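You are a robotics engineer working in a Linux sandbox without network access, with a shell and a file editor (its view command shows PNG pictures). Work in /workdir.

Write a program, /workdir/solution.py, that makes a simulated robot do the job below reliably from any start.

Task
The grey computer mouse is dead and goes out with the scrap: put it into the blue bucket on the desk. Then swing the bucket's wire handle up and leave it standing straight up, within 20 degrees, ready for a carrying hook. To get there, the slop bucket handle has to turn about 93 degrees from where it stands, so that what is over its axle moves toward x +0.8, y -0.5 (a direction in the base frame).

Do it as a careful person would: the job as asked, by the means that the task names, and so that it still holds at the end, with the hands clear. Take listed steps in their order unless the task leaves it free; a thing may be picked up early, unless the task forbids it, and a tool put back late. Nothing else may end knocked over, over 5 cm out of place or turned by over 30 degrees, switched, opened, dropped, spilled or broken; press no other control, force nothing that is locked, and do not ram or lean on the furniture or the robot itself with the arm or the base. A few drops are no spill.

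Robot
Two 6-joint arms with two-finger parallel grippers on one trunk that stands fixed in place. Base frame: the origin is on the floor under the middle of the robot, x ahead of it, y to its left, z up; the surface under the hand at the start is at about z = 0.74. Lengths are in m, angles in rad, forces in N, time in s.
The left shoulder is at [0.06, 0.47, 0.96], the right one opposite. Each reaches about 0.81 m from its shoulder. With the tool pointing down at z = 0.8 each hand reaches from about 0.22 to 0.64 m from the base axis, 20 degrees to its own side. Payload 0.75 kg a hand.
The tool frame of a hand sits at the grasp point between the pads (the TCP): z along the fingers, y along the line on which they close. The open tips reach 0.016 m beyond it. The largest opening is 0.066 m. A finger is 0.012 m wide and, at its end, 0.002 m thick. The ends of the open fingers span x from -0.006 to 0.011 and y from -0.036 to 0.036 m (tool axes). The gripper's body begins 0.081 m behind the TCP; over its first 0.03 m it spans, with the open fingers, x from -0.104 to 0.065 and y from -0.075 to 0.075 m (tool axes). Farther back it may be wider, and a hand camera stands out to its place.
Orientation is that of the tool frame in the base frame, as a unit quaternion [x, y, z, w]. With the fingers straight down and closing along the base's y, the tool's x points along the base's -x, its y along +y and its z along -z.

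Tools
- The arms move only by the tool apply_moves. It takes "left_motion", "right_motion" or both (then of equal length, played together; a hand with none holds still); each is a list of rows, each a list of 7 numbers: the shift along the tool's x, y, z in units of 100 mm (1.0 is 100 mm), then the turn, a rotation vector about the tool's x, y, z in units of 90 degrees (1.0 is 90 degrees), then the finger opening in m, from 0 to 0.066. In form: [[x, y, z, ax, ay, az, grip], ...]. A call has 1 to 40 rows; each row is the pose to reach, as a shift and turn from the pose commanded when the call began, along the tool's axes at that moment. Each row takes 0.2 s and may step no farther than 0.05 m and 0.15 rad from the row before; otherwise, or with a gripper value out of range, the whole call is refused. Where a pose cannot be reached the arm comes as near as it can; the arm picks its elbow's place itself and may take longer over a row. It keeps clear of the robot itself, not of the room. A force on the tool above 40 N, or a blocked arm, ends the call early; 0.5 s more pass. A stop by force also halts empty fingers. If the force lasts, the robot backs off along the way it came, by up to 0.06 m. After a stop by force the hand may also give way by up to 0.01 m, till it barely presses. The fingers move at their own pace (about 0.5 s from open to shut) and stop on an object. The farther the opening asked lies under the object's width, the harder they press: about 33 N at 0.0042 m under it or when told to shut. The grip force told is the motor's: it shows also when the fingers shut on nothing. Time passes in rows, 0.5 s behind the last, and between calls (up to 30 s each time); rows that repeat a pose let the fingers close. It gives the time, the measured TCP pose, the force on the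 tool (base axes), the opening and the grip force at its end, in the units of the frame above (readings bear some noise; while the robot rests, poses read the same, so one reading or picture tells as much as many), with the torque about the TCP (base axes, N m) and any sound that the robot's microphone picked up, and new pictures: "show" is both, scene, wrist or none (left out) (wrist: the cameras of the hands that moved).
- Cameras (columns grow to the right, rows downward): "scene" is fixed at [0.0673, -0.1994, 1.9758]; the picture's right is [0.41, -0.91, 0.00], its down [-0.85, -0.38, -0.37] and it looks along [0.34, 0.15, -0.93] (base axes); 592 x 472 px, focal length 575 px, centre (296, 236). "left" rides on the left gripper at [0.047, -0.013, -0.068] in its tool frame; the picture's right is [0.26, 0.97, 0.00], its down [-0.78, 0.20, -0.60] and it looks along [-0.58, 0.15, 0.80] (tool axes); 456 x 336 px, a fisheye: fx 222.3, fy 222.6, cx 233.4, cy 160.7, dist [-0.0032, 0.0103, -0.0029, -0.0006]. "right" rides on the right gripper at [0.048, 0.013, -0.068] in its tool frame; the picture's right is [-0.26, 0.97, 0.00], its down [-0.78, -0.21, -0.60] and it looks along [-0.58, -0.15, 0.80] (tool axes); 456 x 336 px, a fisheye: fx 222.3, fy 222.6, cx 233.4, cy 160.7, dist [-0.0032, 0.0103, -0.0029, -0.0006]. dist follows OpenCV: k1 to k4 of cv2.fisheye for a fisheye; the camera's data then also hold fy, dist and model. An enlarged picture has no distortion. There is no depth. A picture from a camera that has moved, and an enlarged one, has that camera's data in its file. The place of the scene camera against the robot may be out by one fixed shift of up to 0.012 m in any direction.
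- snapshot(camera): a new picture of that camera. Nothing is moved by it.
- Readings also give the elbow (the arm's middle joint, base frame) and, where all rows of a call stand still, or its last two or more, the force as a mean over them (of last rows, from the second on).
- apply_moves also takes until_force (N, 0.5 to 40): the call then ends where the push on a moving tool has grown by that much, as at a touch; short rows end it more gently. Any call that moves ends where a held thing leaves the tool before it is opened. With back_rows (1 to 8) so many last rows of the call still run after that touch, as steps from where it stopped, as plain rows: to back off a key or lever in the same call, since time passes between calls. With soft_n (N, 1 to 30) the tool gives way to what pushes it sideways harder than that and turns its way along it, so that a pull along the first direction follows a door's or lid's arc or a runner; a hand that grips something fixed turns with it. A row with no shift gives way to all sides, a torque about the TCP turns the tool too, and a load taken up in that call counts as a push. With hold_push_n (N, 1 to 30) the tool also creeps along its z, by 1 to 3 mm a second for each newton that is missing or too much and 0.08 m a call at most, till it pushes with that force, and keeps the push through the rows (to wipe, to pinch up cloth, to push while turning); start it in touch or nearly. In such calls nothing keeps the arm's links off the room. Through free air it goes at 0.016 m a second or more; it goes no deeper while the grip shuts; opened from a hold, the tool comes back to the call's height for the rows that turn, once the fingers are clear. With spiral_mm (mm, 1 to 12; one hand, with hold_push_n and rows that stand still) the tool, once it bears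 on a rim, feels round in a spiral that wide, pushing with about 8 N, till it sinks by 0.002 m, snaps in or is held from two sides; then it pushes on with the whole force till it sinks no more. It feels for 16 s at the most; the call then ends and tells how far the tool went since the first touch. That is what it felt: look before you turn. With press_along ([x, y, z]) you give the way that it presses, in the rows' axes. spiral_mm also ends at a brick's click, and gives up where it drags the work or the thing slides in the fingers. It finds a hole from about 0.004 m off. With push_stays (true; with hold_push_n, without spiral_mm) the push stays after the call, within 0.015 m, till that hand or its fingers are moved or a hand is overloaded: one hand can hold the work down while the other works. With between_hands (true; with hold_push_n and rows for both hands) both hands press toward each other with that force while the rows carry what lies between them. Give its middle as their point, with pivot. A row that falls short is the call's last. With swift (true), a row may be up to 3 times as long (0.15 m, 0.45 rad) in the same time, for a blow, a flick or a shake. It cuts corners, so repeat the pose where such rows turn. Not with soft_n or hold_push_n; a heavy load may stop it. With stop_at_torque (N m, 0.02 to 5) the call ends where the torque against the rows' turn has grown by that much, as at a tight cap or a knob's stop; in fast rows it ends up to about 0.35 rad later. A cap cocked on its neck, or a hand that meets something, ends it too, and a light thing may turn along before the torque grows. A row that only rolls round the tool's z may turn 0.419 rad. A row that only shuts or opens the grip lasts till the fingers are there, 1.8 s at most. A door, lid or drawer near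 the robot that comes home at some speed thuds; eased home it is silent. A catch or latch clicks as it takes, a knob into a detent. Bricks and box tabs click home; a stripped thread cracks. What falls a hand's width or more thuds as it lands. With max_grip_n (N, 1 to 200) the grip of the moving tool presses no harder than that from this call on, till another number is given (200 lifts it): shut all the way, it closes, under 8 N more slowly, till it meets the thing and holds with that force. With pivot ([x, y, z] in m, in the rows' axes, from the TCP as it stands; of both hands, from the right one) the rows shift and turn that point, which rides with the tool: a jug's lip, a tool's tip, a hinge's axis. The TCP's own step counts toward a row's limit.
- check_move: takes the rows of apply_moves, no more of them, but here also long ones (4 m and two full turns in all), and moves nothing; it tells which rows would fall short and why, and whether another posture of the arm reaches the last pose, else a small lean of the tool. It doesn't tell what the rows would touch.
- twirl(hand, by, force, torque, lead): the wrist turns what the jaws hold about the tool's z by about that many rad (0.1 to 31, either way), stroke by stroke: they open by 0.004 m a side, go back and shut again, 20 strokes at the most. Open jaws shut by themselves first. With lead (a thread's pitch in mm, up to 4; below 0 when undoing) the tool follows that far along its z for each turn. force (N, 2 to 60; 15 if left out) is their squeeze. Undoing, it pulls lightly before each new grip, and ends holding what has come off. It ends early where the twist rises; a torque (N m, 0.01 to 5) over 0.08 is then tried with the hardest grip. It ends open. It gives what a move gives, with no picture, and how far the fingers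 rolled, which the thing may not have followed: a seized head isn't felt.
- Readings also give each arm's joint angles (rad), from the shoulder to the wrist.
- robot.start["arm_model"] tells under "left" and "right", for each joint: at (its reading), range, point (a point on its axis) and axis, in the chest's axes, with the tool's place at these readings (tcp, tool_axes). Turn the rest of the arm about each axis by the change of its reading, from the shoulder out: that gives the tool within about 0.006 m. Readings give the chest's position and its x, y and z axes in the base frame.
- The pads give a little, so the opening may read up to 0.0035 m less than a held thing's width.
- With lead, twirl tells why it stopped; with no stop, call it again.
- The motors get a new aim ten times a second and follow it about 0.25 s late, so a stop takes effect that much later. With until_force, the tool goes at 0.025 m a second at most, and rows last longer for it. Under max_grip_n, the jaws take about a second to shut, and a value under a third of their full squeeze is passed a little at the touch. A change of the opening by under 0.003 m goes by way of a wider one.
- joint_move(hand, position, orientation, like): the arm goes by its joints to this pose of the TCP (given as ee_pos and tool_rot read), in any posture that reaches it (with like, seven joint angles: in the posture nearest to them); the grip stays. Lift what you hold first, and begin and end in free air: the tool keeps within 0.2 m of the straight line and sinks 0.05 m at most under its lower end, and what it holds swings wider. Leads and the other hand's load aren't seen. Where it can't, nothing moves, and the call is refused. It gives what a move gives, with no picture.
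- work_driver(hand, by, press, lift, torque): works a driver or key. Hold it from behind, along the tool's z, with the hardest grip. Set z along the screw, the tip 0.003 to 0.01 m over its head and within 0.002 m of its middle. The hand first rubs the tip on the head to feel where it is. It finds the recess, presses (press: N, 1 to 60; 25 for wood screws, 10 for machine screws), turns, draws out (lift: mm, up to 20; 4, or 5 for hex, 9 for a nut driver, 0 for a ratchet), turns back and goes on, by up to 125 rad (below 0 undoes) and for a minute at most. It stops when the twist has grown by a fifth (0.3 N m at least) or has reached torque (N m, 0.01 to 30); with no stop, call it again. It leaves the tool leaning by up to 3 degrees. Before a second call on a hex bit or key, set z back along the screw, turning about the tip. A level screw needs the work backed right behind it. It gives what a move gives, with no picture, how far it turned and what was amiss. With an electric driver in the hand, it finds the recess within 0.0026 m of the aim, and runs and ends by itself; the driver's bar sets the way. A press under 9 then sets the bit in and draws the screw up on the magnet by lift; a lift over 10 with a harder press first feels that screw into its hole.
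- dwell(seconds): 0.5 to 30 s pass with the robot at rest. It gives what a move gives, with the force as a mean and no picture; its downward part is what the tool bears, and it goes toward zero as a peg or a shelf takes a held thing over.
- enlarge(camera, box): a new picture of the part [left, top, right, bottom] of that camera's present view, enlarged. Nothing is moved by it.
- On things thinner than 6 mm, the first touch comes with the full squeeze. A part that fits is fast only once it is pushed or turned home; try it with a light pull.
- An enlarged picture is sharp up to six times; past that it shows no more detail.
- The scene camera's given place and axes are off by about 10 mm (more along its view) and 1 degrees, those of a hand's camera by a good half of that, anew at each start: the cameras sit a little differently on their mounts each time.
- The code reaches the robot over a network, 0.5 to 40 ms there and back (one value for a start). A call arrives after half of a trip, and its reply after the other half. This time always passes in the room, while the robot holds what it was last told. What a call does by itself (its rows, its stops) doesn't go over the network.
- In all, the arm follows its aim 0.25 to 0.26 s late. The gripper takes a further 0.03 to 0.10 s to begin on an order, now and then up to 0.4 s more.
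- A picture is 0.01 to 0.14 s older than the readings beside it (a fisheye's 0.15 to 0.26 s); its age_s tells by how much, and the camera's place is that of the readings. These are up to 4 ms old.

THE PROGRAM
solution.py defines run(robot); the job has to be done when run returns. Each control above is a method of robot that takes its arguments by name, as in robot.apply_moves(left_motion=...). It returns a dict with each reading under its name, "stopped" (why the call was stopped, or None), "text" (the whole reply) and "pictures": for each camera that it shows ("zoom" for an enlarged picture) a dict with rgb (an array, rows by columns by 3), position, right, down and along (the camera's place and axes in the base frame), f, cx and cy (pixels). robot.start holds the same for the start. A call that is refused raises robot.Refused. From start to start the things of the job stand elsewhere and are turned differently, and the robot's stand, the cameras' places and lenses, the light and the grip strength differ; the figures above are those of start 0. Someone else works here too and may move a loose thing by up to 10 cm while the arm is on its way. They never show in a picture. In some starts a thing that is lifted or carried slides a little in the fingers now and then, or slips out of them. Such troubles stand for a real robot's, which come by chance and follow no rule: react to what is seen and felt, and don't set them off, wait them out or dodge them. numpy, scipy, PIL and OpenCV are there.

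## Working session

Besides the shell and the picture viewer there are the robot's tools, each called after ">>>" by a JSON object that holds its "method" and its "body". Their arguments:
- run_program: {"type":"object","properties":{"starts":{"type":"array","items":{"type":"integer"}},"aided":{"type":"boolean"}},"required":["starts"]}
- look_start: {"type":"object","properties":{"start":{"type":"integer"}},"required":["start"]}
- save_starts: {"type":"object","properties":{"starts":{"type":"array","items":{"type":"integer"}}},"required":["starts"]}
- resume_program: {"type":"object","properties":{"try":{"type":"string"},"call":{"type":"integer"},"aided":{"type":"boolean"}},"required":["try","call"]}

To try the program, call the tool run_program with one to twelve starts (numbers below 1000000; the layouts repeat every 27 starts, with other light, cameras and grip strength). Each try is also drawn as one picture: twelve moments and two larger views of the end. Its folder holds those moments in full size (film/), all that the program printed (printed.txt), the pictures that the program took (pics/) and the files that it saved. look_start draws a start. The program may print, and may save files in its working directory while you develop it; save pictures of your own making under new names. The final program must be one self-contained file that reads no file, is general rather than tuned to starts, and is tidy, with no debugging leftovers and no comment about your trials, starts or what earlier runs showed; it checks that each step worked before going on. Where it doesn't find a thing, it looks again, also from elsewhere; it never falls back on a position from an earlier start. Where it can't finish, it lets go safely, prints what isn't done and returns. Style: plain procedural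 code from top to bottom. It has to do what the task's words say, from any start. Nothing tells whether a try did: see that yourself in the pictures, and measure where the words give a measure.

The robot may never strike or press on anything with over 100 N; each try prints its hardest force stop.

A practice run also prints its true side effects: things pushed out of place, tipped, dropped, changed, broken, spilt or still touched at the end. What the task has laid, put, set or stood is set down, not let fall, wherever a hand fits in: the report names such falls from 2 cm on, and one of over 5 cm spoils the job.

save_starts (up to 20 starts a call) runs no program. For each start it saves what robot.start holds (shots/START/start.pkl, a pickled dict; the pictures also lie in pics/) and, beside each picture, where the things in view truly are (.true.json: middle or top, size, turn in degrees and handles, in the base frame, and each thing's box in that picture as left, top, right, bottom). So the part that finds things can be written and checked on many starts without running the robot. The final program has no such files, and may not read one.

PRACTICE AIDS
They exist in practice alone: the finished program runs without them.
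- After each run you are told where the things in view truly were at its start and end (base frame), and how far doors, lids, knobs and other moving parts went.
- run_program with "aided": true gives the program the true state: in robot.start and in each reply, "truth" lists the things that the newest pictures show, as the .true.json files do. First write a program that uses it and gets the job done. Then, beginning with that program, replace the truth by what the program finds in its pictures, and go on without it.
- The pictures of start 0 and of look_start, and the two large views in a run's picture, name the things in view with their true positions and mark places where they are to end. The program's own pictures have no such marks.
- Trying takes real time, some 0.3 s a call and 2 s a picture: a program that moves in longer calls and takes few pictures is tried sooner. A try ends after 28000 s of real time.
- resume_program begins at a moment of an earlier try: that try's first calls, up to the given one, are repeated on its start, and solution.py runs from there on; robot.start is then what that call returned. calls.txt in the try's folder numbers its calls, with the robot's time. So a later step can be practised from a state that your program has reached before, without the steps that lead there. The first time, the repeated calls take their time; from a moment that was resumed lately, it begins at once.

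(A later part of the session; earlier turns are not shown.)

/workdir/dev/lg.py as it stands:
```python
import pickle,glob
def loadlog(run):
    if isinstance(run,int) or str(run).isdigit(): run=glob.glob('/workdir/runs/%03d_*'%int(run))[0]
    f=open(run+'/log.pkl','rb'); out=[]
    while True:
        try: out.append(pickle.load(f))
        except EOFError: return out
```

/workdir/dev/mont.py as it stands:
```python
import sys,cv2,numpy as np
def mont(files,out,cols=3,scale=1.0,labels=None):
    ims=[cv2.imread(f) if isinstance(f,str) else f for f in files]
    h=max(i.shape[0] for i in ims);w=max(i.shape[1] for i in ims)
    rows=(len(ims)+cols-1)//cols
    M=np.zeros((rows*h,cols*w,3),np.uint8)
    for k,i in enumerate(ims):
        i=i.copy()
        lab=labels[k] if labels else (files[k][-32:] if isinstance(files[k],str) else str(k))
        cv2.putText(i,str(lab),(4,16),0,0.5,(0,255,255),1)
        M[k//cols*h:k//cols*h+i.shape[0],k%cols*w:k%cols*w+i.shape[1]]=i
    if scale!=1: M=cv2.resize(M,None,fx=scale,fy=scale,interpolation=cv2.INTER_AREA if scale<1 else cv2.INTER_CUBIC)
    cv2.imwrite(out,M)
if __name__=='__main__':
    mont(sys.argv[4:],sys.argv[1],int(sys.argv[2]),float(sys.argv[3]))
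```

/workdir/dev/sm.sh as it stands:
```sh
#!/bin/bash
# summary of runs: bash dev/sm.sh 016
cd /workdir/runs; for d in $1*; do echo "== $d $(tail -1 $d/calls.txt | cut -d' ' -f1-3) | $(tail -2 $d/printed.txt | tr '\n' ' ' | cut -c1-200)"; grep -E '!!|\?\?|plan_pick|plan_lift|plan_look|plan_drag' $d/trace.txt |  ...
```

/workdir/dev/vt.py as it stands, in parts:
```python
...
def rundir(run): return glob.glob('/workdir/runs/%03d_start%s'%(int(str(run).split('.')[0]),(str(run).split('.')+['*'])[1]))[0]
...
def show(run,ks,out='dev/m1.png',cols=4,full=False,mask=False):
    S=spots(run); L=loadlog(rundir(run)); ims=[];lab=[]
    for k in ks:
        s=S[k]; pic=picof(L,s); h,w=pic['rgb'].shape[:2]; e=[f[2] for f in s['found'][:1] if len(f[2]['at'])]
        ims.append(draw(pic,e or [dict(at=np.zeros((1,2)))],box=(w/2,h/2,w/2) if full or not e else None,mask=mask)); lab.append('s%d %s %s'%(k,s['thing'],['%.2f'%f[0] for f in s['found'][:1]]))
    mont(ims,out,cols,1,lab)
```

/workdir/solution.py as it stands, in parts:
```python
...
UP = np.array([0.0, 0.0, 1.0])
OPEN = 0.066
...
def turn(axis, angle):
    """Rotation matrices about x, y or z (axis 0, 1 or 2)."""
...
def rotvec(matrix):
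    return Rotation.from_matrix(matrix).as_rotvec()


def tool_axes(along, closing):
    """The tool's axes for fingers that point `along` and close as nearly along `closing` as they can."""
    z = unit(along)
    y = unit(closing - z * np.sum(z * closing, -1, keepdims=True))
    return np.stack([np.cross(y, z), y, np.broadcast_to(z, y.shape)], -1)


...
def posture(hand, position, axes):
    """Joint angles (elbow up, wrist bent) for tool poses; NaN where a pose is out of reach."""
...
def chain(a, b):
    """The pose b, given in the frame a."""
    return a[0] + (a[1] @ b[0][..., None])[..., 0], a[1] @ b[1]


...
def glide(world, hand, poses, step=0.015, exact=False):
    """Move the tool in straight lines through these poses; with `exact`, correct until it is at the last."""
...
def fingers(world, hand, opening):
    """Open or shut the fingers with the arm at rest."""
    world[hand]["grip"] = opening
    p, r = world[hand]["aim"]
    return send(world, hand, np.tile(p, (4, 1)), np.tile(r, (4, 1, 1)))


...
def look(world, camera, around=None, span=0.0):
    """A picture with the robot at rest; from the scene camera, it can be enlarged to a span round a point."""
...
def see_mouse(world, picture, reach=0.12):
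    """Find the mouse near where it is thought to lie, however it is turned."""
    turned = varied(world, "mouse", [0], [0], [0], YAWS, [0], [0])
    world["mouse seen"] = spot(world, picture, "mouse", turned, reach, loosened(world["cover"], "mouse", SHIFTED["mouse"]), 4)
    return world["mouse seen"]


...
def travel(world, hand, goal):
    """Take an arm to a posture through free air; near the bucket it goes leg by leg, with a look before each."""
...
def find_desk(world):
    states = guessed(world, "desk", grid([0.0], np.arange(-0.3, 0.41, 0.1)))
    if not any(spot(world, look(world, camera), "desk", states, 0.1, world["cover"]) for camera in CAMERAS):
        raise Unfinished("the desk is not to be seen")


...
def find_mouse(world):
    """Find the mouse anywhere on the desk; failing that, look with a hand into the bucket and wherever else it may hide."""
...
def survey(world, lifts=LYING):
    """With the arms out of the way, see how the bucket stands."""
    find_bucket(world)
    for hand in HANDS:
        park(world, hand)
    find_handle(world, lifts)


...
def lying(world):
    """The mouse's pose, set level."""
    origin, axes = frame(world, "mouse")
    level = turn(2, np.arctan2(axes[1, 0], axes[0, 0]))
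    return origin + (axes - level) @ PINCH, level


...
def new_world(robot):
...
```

>>> {"method": "run_program", "body": {"starts": [7,14,26,21], "aided": true}}

```text
start 7: the program ran to its end; ended at 177 s after 121 calls; force stops 0; side effects: none; picture: runs/019_start7/film.png
truly, at the start (base frame, m): grey mouse middle [0.541, -0.352, 0.762], turned -118.0 degrees; slop bucket middle [0.435, 0.165, 0.872], turned 112.0 degrees; slop bucket handle middle [0.558, 0.215, 0.978], turned to 93.0 degrees (shut 93.0, open -93.0); grey headphones middle [0.52, -0.635, 1.121], turned -90.0 degrees; computer music button middle [0.376, 0.519, 0.788], slid to -0.0 (shut 0.0, open 0.003); computer backup button middle [0.376, 0.561, 0.788], slid to -0.0 (shut 0.0, open 0.003); computer write button middle [0.376, 0.603, 0.788], slid to -0.0 (shut 0.0, open 0.003); blue memory card middle [0.21, 0.46, 0.759], turned -90.0 degrees; memory card rack middle [0.25, 0.46, 0.747], turned -90.0 degrees; computer power button middle [0.376, 0.645, 0.788], slid to -0.0 (shut 0.0, open 0.003); computer middle [0.45, 0.56, 0.785], turned -90.0 degrees
truly, at the end (base frame, m): grey mouse middle [0.458, 0.182, 0.763], turned 117.0 degrees; slop bucket middle [0.434, 0.162, 0.872], turned 111.0 degrees; slop bucket handle middle [0.438, 0.164, 1.118], turned to 2.2 degrees (shut 93.0, open -93.0); grey headphones middle [0.52, -0.635, 1.121], turned -90.0 degrees; computer backup button middle [0.376, 0.561, 0.788], slid to -0.0 (shut 0.0, open 0.003); computer music button middle [0.376, 0.519, 0.788], slid to -0.0 (shut 0.0, open 0.003); computer write button middle [0.376, 0.603, 0.788], slid to -0.0 (shut 0.0, open 0.003); blue memory card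 middle [0.21, 0.46, 0.759], turned -90.0 degrees; red memory card middle [0.23, 0.46, 0.759], turned -90.0 degrees; black memory card middle [0.25, 0.46, 0.759], turned -90.0 degrees; computer power button middle [0.376, 0.645, 0.788], slid to -0.0 (shut 0.0, open 0.003); green memory card middle [0.27, 0.46, 0.759], turned -90.0 degrees; white memory card middle [0.29, 0.46, 0.759], turned -90.0 degrees; memory card rack middle [0.25, 0.46, 0.747], turned -90.0 degrees; computer middle [0.45, 0.56, 0.785], turned -90.0 degrees; mouse mat middle [0.474, -0.25, 0.741], turned 180.0 degrees
truly, parts that move: slop bucket handle turns from 93 (shut) to -93 (open) degrees: 93 at the start, 2.2 to 93 on the way, 2.2 at the end; computer music button slides from 0 (shut) to 3 (open) mm: -0 at the start, -0 to -0 on the way, -0 at the end; computer backup button slides from 0 (shut) to 3 (open) mm: -0 at the start, -0 to -0 on the way, -0 at the end; computer write button slides from 0 (shut) to 3 (open) mm: -0 at the start, -0 to -0 on the way, -0 at the end; computer power button slides from 0 (shut) to 3 (open) mm: -0 at the start, -0 to -0 on the way, -0 at the end; microphone turns from 0 (shut) to 80 (open) degrees: 0 at the start, 0 to 0 on the way, 0 at the end
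The mouse lies in the bucket and the handle stands upright.

start 14: the program ran to its end; ended at 188 s after 125 calls; force stops 0; side effects: none; picture: runs/019_start14/film.png
truly, at the start (base frame, m): grey mouse middle [0.486, -0.202, 0.762], turned -118.0 degrees; slop bucket middle [0.441, 0.266, 0.872], turned 39.0 degrees; slop bucket handle middle [0.524, 0.163, 0.978], turned to 93.0 degrees (shut 93.0, open -93.0); grey headphones middle [0.52, -0.485, 1.121], turned -90.0 degrees; computer music button middle [0.376, 0.669, 0.788], slid to -0.0 (shut 0.0, open 0.003); red memory card middle [0.23, 0.61, 0.759], turned -90.0 degrees; blue memory card middle [0.21, 0.61, 0.759], turned -90.0 degrees; memory card rack middle [0.25, 0.61, 0.747], turned -90.0 degrees; microphone boom middle [0.534, -0.7, 1.456], turned to 0.0 degrees (shut 0.0, open 70.0); computer backup button middle [0.376, 0.711, 0.788], slid to -0.0 (shut 0.0, open 0.003)
truly, at the end (base frame, m): grey mouse middle [0.456, 0.264, 0.763], turned 119.0 degrees; slop bucket middle [0.441, 0.27, 0.872], turned 39.0 degrees; slop bucket handle middle [0.443, 0.267, 1.118], turned to 1.5 degrees (shut 93.0, open -93.0); grey headphones middle [0.52, -0.485, 1.121], turned -90.0 degrees; blue memory card middle [0.21, 0.61, 0.759], turned -90.0 degrees; red memory card middle [0.23, 0.61, 0.759], turned -90.0 degrees; black memory card middle [0.25, 0.61, 0.759], turned -90.0 degrees; green memory card middle [0.27, 0.61, 0.759], turned -90.0 degrees; white memory card middle [0.29, 0.61, 0.759], turned -90.0 degrees; memory card rack middle [0.25, 0.61, 0.747], turned -90.0 degrees; computer music button middle [0.376, 0.669, 0.788], slid to -0.0 (shut 0.0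, open 0.003); computer backup button middle [0.376, 0.711, 0.788], slid to -0.0 (shut 0.0, open 0.003); computer write button middle [0.376, 0.753, 0.788], slid to -0.0 (shut 0.0, open 0.003)
truly, parts that move: slop bucket handle turns from 93 (shut) to -93 (open) degrees: 93 at the start, 1.5 to 93 on the way, 1.5 at the end; computer music button slides from 0 (shut) to 3 (open) mm: -0 at the start, -0 to -0 on the way, -0 at the end; microphone boom turns from 0 (shut) to 70 (open) degrees: 0 at the start, 0 to 0 on the way, 0 at the end; computer backup button slides from 0 (shut) to 3 (open) mm: -0 at the start, -0 to -0 on the way, -0 at the end; curved monitor power switch turns from 0 (shut) to 24 (open) degrees: 24 at the start, 24 to 24 on the way, 24 at the end; channel one fader slides from 0 (shut) to 55 (open) mm: -0 at the start, -0 to -0 on the way, -0 at the end; channel two fader slides from 0 (shut) to 55 (open) mm: -0 at the start, -0 to -0 on the way, -0 at the end; channel three fader slides from 0 (shut) to 55 (open) mm: 17 at the start, 17 to 17 on the way, 17 at the end
The mouse lies in the bucket and the handle stands upright.

start 26: the program ran to its end; ended at 179 s after 120 calls; force stops 0; side effects: none; picture: runs/019_start26/film.png
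truly, at the start (base frame, m): grey mouse middle [0.554, -0.202, 0.762], turned -118.0 degrees; slop bucket middle [0.432, 0.297, 0.872], turned 91.0 degrees; slop bucket handle middle [0.565, 0.299, 0.978], turned to 93.0 degrees (shut 93.0, open -93.0); grey headphones middle [0.52, -0.485, 1.121], turned -90.0 degrees; blue memory card middle [0.21, 0.61, 0.759], turned -90.0 degrees; memory card rack middle [0.25, 0.61, 0.747], turned -90.0 degrees; channel one fader middle [0.492, -0.655, 0.802], slid to -0.0 (shut 0.0, open 0.055)
truly, at the end (base frame, m): grey mouse middle [0.452, 0.289, 0.763], turned 76.0 degrees; slop bucket middle [0.428, 0.293, 0.872], turned 91.0 degrees; slop bucket handle middle [0.433, 0.294, 1.118], turned to 1.9 degrees (shut 93.0, open -93.0); grey headphones middle [0.52, -0.485, 1.121], turned -90.0 degrees; blue memory card middle [0.21, 0.61, 0.759], turned -90.0 degrees; red memory card middle [0.23, 0.61, 0.759], turned -90.0 degrees; black memory card middle [0.25, 0.61, 0.759], turned -90.0 degrees; green memory card middle [0.27, 0.61, 0.759], turned -90.0 degrees; white memory card middle [0.29, 0.61, 0.759], turned -90.0 degrees; channel one fader middle [0.492, -0.655, 0.802], slid to -0.0 (shut 0.0, open 0.055); memory card rack middle [0.25, 0.61, 0.747], turned -90.0 degrees; computer music button middle [0.376, 0.669, 0.788], slid to -0.0 (shut 0.0, open 0.003); computer backup button middle [0.376, 0.711, 0.788], slid to -0.0 (shut 0.0, open 0.003); channel three fader middle [0.508, -0.715, 0.805], slid to 0.017 (shut 0.0, open 0.055); channel one pan knob middle [0.58, -0.655, 0.822], turned to 120.0 degrees (shut 0.0, open 240.0)
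truly, parts that move: slop bucket handle turns from 93 (shut) to -93 (open) degrees: 93 at the start, 1.9 to 93 on the way, 1.9 at the end; channel one fader slides from 0 (shut) to 55 (open) mm: -0 at the start, -0 to -0 on the way, -0 at the end; channel one pan knob turns from 0 (shut) to 240 (open) degrees: 120 at the start, 120 to 120 on the way, 120 at the end; computer music button slides from 0 (shut) to 3 (open) mm: -0 at the start, -0 to -0 on the way, -0 at the end; curved monitor power switch turns from 0 (shut) to 24 (open) degrees: 24 at the start, 24 to 24 on the way, 24 at the end; channel two fader slides from 0 (shut) to 55 (open) mm: -0 at the start, -0 to -0 on the way, -0 at the end; channel three fader slides from 0 (shut) to 55 (open) mm: 17 at the start, 17 to 17 on the way, 17 at the end; microphone turns from 0 (shut) to 80 (open) degrees: 0 at the start, 0 to 0 on the way, 0 at the end
The mouse lies in the bucket and the handle stands upright.

start 21: the program ran to its end; ended at 185 s after 124 calls; force stops 0; side effects: none; picture: runs/019_start21/film.png
truly, at the start (base frame, m): grey mouse middle [0.553, -0.352, 0.762], turned -118.0 degrees; slop bucket middle [0.438, 0.107, 0.872], turned -134.0 degrees; slop bucket handle middle [0.342, 0.199, 0.978], turned to 93.0 degrees (shut 93.0, open -93.0); grey headphones middle [0.52, -0.635, 1.121], turned -90.0 degrees; computer music button middle [0.376, 0.519, 0.788], slid to -0.0 (shut 0.0, open 0.003); computer backup button middle [0.376, 0.561, 0.788], slid to -0.0 (shut 0.0, open 0.003); blue memory card middle [0.21, 0.46, 0.759], turned -90.0 degrees; memory card rack middle [0.25, 0.46, 0.747], turned -90.0 degrees; computer middle [0.45, 0.56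, 0.785], turned -90.0 degrees
truly, at the end (base frame, m): grey mouse middle [0.47, 0.101, 0.763], turned 80.0 degrees; slop bucket middle [0.441, 0.105, 0.872], turned -134.0 degrees; slop bucket handle middle [0.441, 0.105, 1.118], turned to 0.2 degrees (shut 93.0, open -93.0); grey headphones middle [0.52, -0.635, 1.121], turned -90.0 degrees; red memory card middle [0.23, 0.46, 0.759], turned -90.0 degrees; black memory card middle [0.25, 0.46, 0.759], turned -90.0 degrees; green memory card middle [0.27, 0.46, 0.759], turned -90.0 degrees; memory card rack middle [0.25, 0.46, 0.747], turned -90.0 degrees; computer middle [0.45, 0.56, 0.785], turned -90.0 degrees
truly, parts that move: slop bucket handle turns from 93 (shut) to -93 (open) degrees: 93 at the start, 0.2 to 93 on the way, 0.2 at the end; computer music button slides from 0 (shut) to 3 (open) mm: -0 at the start, -0 to -0 on the way, -0 at the end; computer backup button slides from 0 (shut) to 3 (open) mm: -0 at the start, -0 to -0 on the way, -0 at the end; microphone turns from 0 (shut) to 80 (open) degrees: 0 at the start, 0 to 0 on the way, 0 at the end; computer write button slides from 0 (shut) to 3 (open) mm: -0 at the start, -0 to -0 on the way, -0 at the end
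The mouse lies in the bucket and the handle stands upright.
```

```bash
cd /workdir; rm -rf dev/parts_v2; cp -r dev/parts dev/parts_v2; bash dev/sm.sh 019 | grep -E '\?\?|!!'; grep -n "plan_pick" -A1 runs/019_start14/trace.txt | head -3 | cut -c1-120; cat > dev/x_drag.py <<'EOF'
def _run(robot):
    world=new_world(robot); find_desk(world); survey(world); find_mouse(world); hand='right'
    for x0,yaw,tilt,opening,sink,move,dyaw in ((-.015,0,-.5,.03,.008,[-.07,.03,0],0),(-.018,1.4,0,.03,.008,[-.03,-.06,0],0),(-.03,0,-.6,.03,.008,[.02,.04,0],.7),(-.015,0,0,.0,.008,[.06,-.04,0],0)):
        def pose(m,dz):
            ax=turn(2,yaw)@turn(1,tilt)@tool_axes(-UP,np.array([0,-1.,0]))
            tips=np.array([x0,0,0])+np.outer([1,-1],ax[:,1])*opening/2
            z=(.0057+.031*np.sqrt(1-((tips[:,0]+.003)/.057)**2-(tips[:,1]/.03)**2)).max()
            return chain(m,(np.array([x0,0,z+dz])-.015*ax[:,2],ax))
        fingers(world,hand,OPEN)
        travel(world,hand,posture(hand,*pose(lying(world),.06))); see_mouse(world,look(world,hand))
        m=lying(world); m2=(m[0]+move,turn(2,dyaw)@m[1])
        fingers(world,hand,opening)
        glide(world,hand,[pose(m,.02),pose(m,-sink)],.01); look(world,hand)
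        glide(world,hand,[pose(m2,-sink)],.01); look(world,hand)
        glide(world,hand,[pose(m2,.06)]); fingers(world,hand,OPEN); see_mouse(world,look(world,hand))
        m3=lying(world); dbg('RESULT',move,dyaw,'got',m3[0]-m[0],rotvec(m3[1]@m[1].T)[2])
EOF
cat dev/parts/*.py dev/spy.py dev/x_drag.py > solution.py
```

```text
 s28 left bucket ?? MISS [0.27, 0.27, 0.12, 0.0, 'n35/117'] [ 0.447 0.264 -0.907] err [ 0.006 -0.002 -0.016] 0.1s
 s42 left handle ?? MISS [0.29, 0.11, 0.09, 0.08, 'n22/114'] [0.891] err [-0.476] 0.2s
 s43 left handle ?? MISS [0.24, 0.23, 0.22, 0.06, 'n29/124'] [0.891] err [-0.476] 0.3s
 s47 left handle ?? MISS [0.3, 0.29, 0.08, 0.07, 'n20/114'] [1.375] err [-0.161] 0.2s
 s48 left handle ?? MISS [0.31, 0.11, 0.09, 0.06, 'n20/112'] [1.375] err [-0.161] 0.3s
10:   plan_pick 0.034 right tilt -15 side -0.3 [ 0.361 -0.032  0.741] 2.0s
11-#13 22.6 pick>travel  r 30 [ 0.484 -0.218  0.846] F [-14 -10   2] w 0.0662 
--
```

>>> {"method": "run_program", "body": {"starts": [15], "aided": true}}

```text
start 15: the program ran to its end; ended at 116 s after 74 calls; force stops 0; side effects: none; picture: runs/020_start15/film.png
truly, at the start (base frame, m): grey mouse middle [0.481, -0.302, 0.762], turned -118.0 degrees; slop bucket middle [0.443, 0.152, 0.872], turned -96.0 degrees; slop bucket handle middle [0.311, 0.166, 0.978], turned to 93.0 degrees (shut 93.0, open -93.0); grey headphones middle [0.52, -0.585, 1.121], turned -90.0 degrees; computer music button middle [0.376, 0.569, 0.788], slid to -0.0 (shut 0.0, open 0.003); white memory card middle [0.29, 0.51, 0.759], turned -90.0 degrees; green memory card middle [0.27, 0.51, 0.759], turned -90.0 degrees; inkjet scanner output flap middle [0.573, -0.402, 1.446], turned to -0.0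 degrees (shut 0.0, open 62.0); blue memory card middle [0.21, 0.51, 0.759], turned -90.0 degrees; memory card rack middle [0.25, 0.51, 0.747], turned -90.0 degrees; computer middle [0.45, 0.61, 0.785], turned -90.0 degrees
truly, at the end (base frame, m): grey mouse middle [0.558, -0.335, 0.761], turned -120.0 degrees; slop bucket middle [0.443, 0.152, 0.872], turned -96.0 degrees; slop bucket handle middle [0.311, 0.166, 0.978], turned to 93.0 degrees (shut 93.0, open -93.0); remote control pod middle [0.636, -0.525, 0.848], turned -110.0 degrees; mouse mat middle [0.414, -0.2, 0.741], turned -180.0 degrees; grey headphones middle [0.52, -0.585, 1.121], turned -90.0 degrees; blue memory card middle [0.21, 0.51, 0.759], turned -90.0 degrees; computer music button middle [0.376, 0.569, 0.788], slid to -0.0 (shut 0.0, open 0.003); green memory card middle [0.27, 0.51, 0.759], turned -90.0 degrees; white memory card middle [0.29, 0.51, 0.759], turned -90.0 degrees; memory card rack middle [0.25, 0.51, 0.747], turned -90.0 degrees; channel one pan knob middle [0.58, -0.755, 0.822], turned to 120.0 degrees (shut 0.0, open 240.0); channel one fader middle [0.492, -0.755, 0.802], slid to -0.0 (shut 0.0, open 0.055); channel one send knob middle [0.622, -0.755, 0.83], turned to -0.0 degrees (shut 0.0, open 240.0); computer middle [0.45, 0.61, 0.785], turned -90.0 degrees; channel two pan knob middle [0.58, -0.785, 0.822], turned to 120.0 degrees (shut 0.0, open 240.0)
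truly, parts that move: slop bucket handle turns from 93 (shut) to -93 (open) degrees: 93 at the start, 93 to 93 on the way, 93 at the end; computer music button slides from 0 (shut) to 3 (open) mm: -0 at the start, -0 to -0 on the way, -0 at the end; inkjet scanner output flap turns from 0 (shut) to 62 (open) degrees: -0 at the start, -0 to -0 on the way, -0 at the end; channel one fader slides from 0 (shut) to 55 (open) mm: -0 at the start, -0 to -0 on the way, -0 at the end; channel one mute key slides from 0 (shut) to 3 (open) mm: -0 at the start, -0 to -0 on the way, -0 at the end; channel one pan knob turns from 0 (shut) to 240 (open) degrees: 120 at the start, 120 to 120 on the way, 120 at the end; channel two fader slides from 0 (shut) to 55 (open) mm: -0 at the start, -0 to -0 on the way, -0 at the end; channel one send knob turns from 0 (shut) to 240 (open) degrees: -0 at the start, -0 to -0 on the way, -0 at the end
```

```bash
cd /workdir; grep -E "RESULT|_run>glide|!!|\?\?" -A1 runs/020_start15/trace.txt | grep -E "RESULT|glide|!!|\?\?|dq" | sed -E 's/dq .* mm/mm/' | tr -s ' ' | cut -c1-130
```

```text
#18 28.3 _run>glide r 10 [ 0.466 -0.29 0.788] F [-3 2 17] w 0.0308 
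 mm [3 1 7] lev 0.40
#21 32.1 _run>glide r 11 [ 0.394 -0.263 0.78 ] F [ 10 9 -10] w 0.03 
 mm [ 2 -1 -1] lev 0.36
#24 35.2 _run>glide r 8 [ 0.392 -0.263 0.847] F [ -1 -3 -10] w 0.03 
 mm [ 0 -1 -2] lev 0.36
RESULT [-0.07, 0.03, 0] 0 got [-0.002 -0.001 -0. ] -0.0011174498597246517
#34 56.9 _run>glide r 10 [ 0.466 -0.292 0.796] F [-4 -3 25] w 0.0292 
 mm [ 0 -1 8] lev 0.44
#37 60.4 _run>glide r 10 [ 0.438 -0.351 0.787] F [15 6 -6] w 0.0298 
 mm [ 2 0 -1] lev 0.39
#40 63.5 _run>glide r 8 [ 0.435 -0.352 0.854] F [ -2 -1 -10] w 0.0298 
 mm [-1 -1 -2] lev 0.39
 s11 right mouse ?? MISS [0.24, 0.14, 0.08, 0.07, 'n108/225'] [ 0.48 -0.308 0.761 -0.498 0.002] err [ 0.008 0.02 -0.001 0.044 0.00
RESULT [-0.03, -0.06, 0] 0 got [0. 0. 0.] 0.0
#50 84.9 _run>glide r 10 [ 0.442 -0.308 0.781] F [-5 0 17] w 0.0314 
 mm [1 0 5] lev 0.37
#53 89.5 _run>glide r 15 [ 0.461 -0.294 0.783] F [ 6 5 -3] w 0.0303 
 mm [3 0 4] lev 0.36
#56 93.2 _run>glide r 11 [ 0.454 -0.295 0.84 ] F [-1 -1 -7] w 0.0299 
 mm [-2 -1 -5] lev 0.36
RESULT [0.02, 0.04, 0] 0.7 got [ 0.028 0.024 -0. ] 0.2024734969972854
#65 106.4 _run>glide r 9 [ 0.488 -0.295 0.796] F [-2 0 23] w 0.0 
 mm [ 2 -1 7] lev 0.46
#68 110.0 _run>glide r 10 [ 0.546 -0.325 0.795] F [-10 3 16] w 0.0 
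 mm [-1 9 6] lev 0.50
#71 112.9 _run>glide r 7 [ 0.545 -0.337 0.854] F [-3 0 -9] w 0.0 
 mm [-1 -3 -3] lev 0.50
 s15 right mouse ?? MISS [0.3, 0.23, 0.22, 0.15, 'n202/202'] [ 0.499 -0.308 0.761 -0.337 0.005] err [-0.059 0.027 -0. 0.187 -0.03 
RESULT [0.06, -0.04, 0] 0 got [0. 0. 0.] 0.0
```

```bash
cd /workdir; cat > /tmp/a.py <<'EOF'
exec(open('dev/vt.py').read())
L=loadlog(rundir('20.15')); ims=[];lab=[]
for n,name,kw,r,st in L:
    if name=='snapshot' and kw['camera']=='right':
        m=[t for t in r['truth'] if t['name']=='grey mouse']
        print(n,m and (m[0]['centre'],m[0]['yaw'],m[0]['tilt']),end=' | ')
        if n in (20,23,36,39,52,55): ims.append(r['pictures']['right']['rgb'][:260,60:400,::-1].copy()); lab.append(str(n))
mont(ims,'/tmp/a.png',3,1,lab); show('20.15',[11,15],full=True,cols=2,out='/tmp/b.png')
a,b=cv2.imread('/tmp/a.png'),cv2.imread('/tmp/b.png')[50:-50]
cv2.imwrite('dev/m1.png',np.vstack([a,np.pad(b,((0,0),(0,a.shape[1]-b.shape[1]),(0,0)))]))
EOF
python3 /tmp/a.py
```

```text
16 ([0.481, -0.302, 0.762], -118.0, 0) | 20 ([0.481, -0.302, 0.762], -118.0, 0) | 23 ([0.481, -0.301, 0.762], -118.0, 0) | 27 ([0.481, -0.301, 0.762], -118.0, 0) | 32 ([0.481, -0.301, 0.762], -118.0, 0) | 36 ([0.481, -0.301, 0.762], -118.0, 0) | 39 ([0.472, -0.328, 0.762], -121.0, 0) | 43 ([0.472, -0.328, 0.762], -121.0, 0) | 48 ([0.472, -0.328, 0.762], -121.0, 0) | 52 ([0.472, -0.328, 0.762], -121.0, 0) | 55 ([0.499, -0.302, 0.762], -109.0, 0) | 59 ([0.499, -0.302, 0.762], -109.0, 0) | 63 ([0.499, -0.302, 0.762], -109.0, 0) | 67 ([0.5, -0.302, 0.762], -109.0, 0) | 70 ([0.557, -0.331, 0.761], -114.0, 2) | 74 ([0.558, -0.335, 0.761], -120.0, 2) | 
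```

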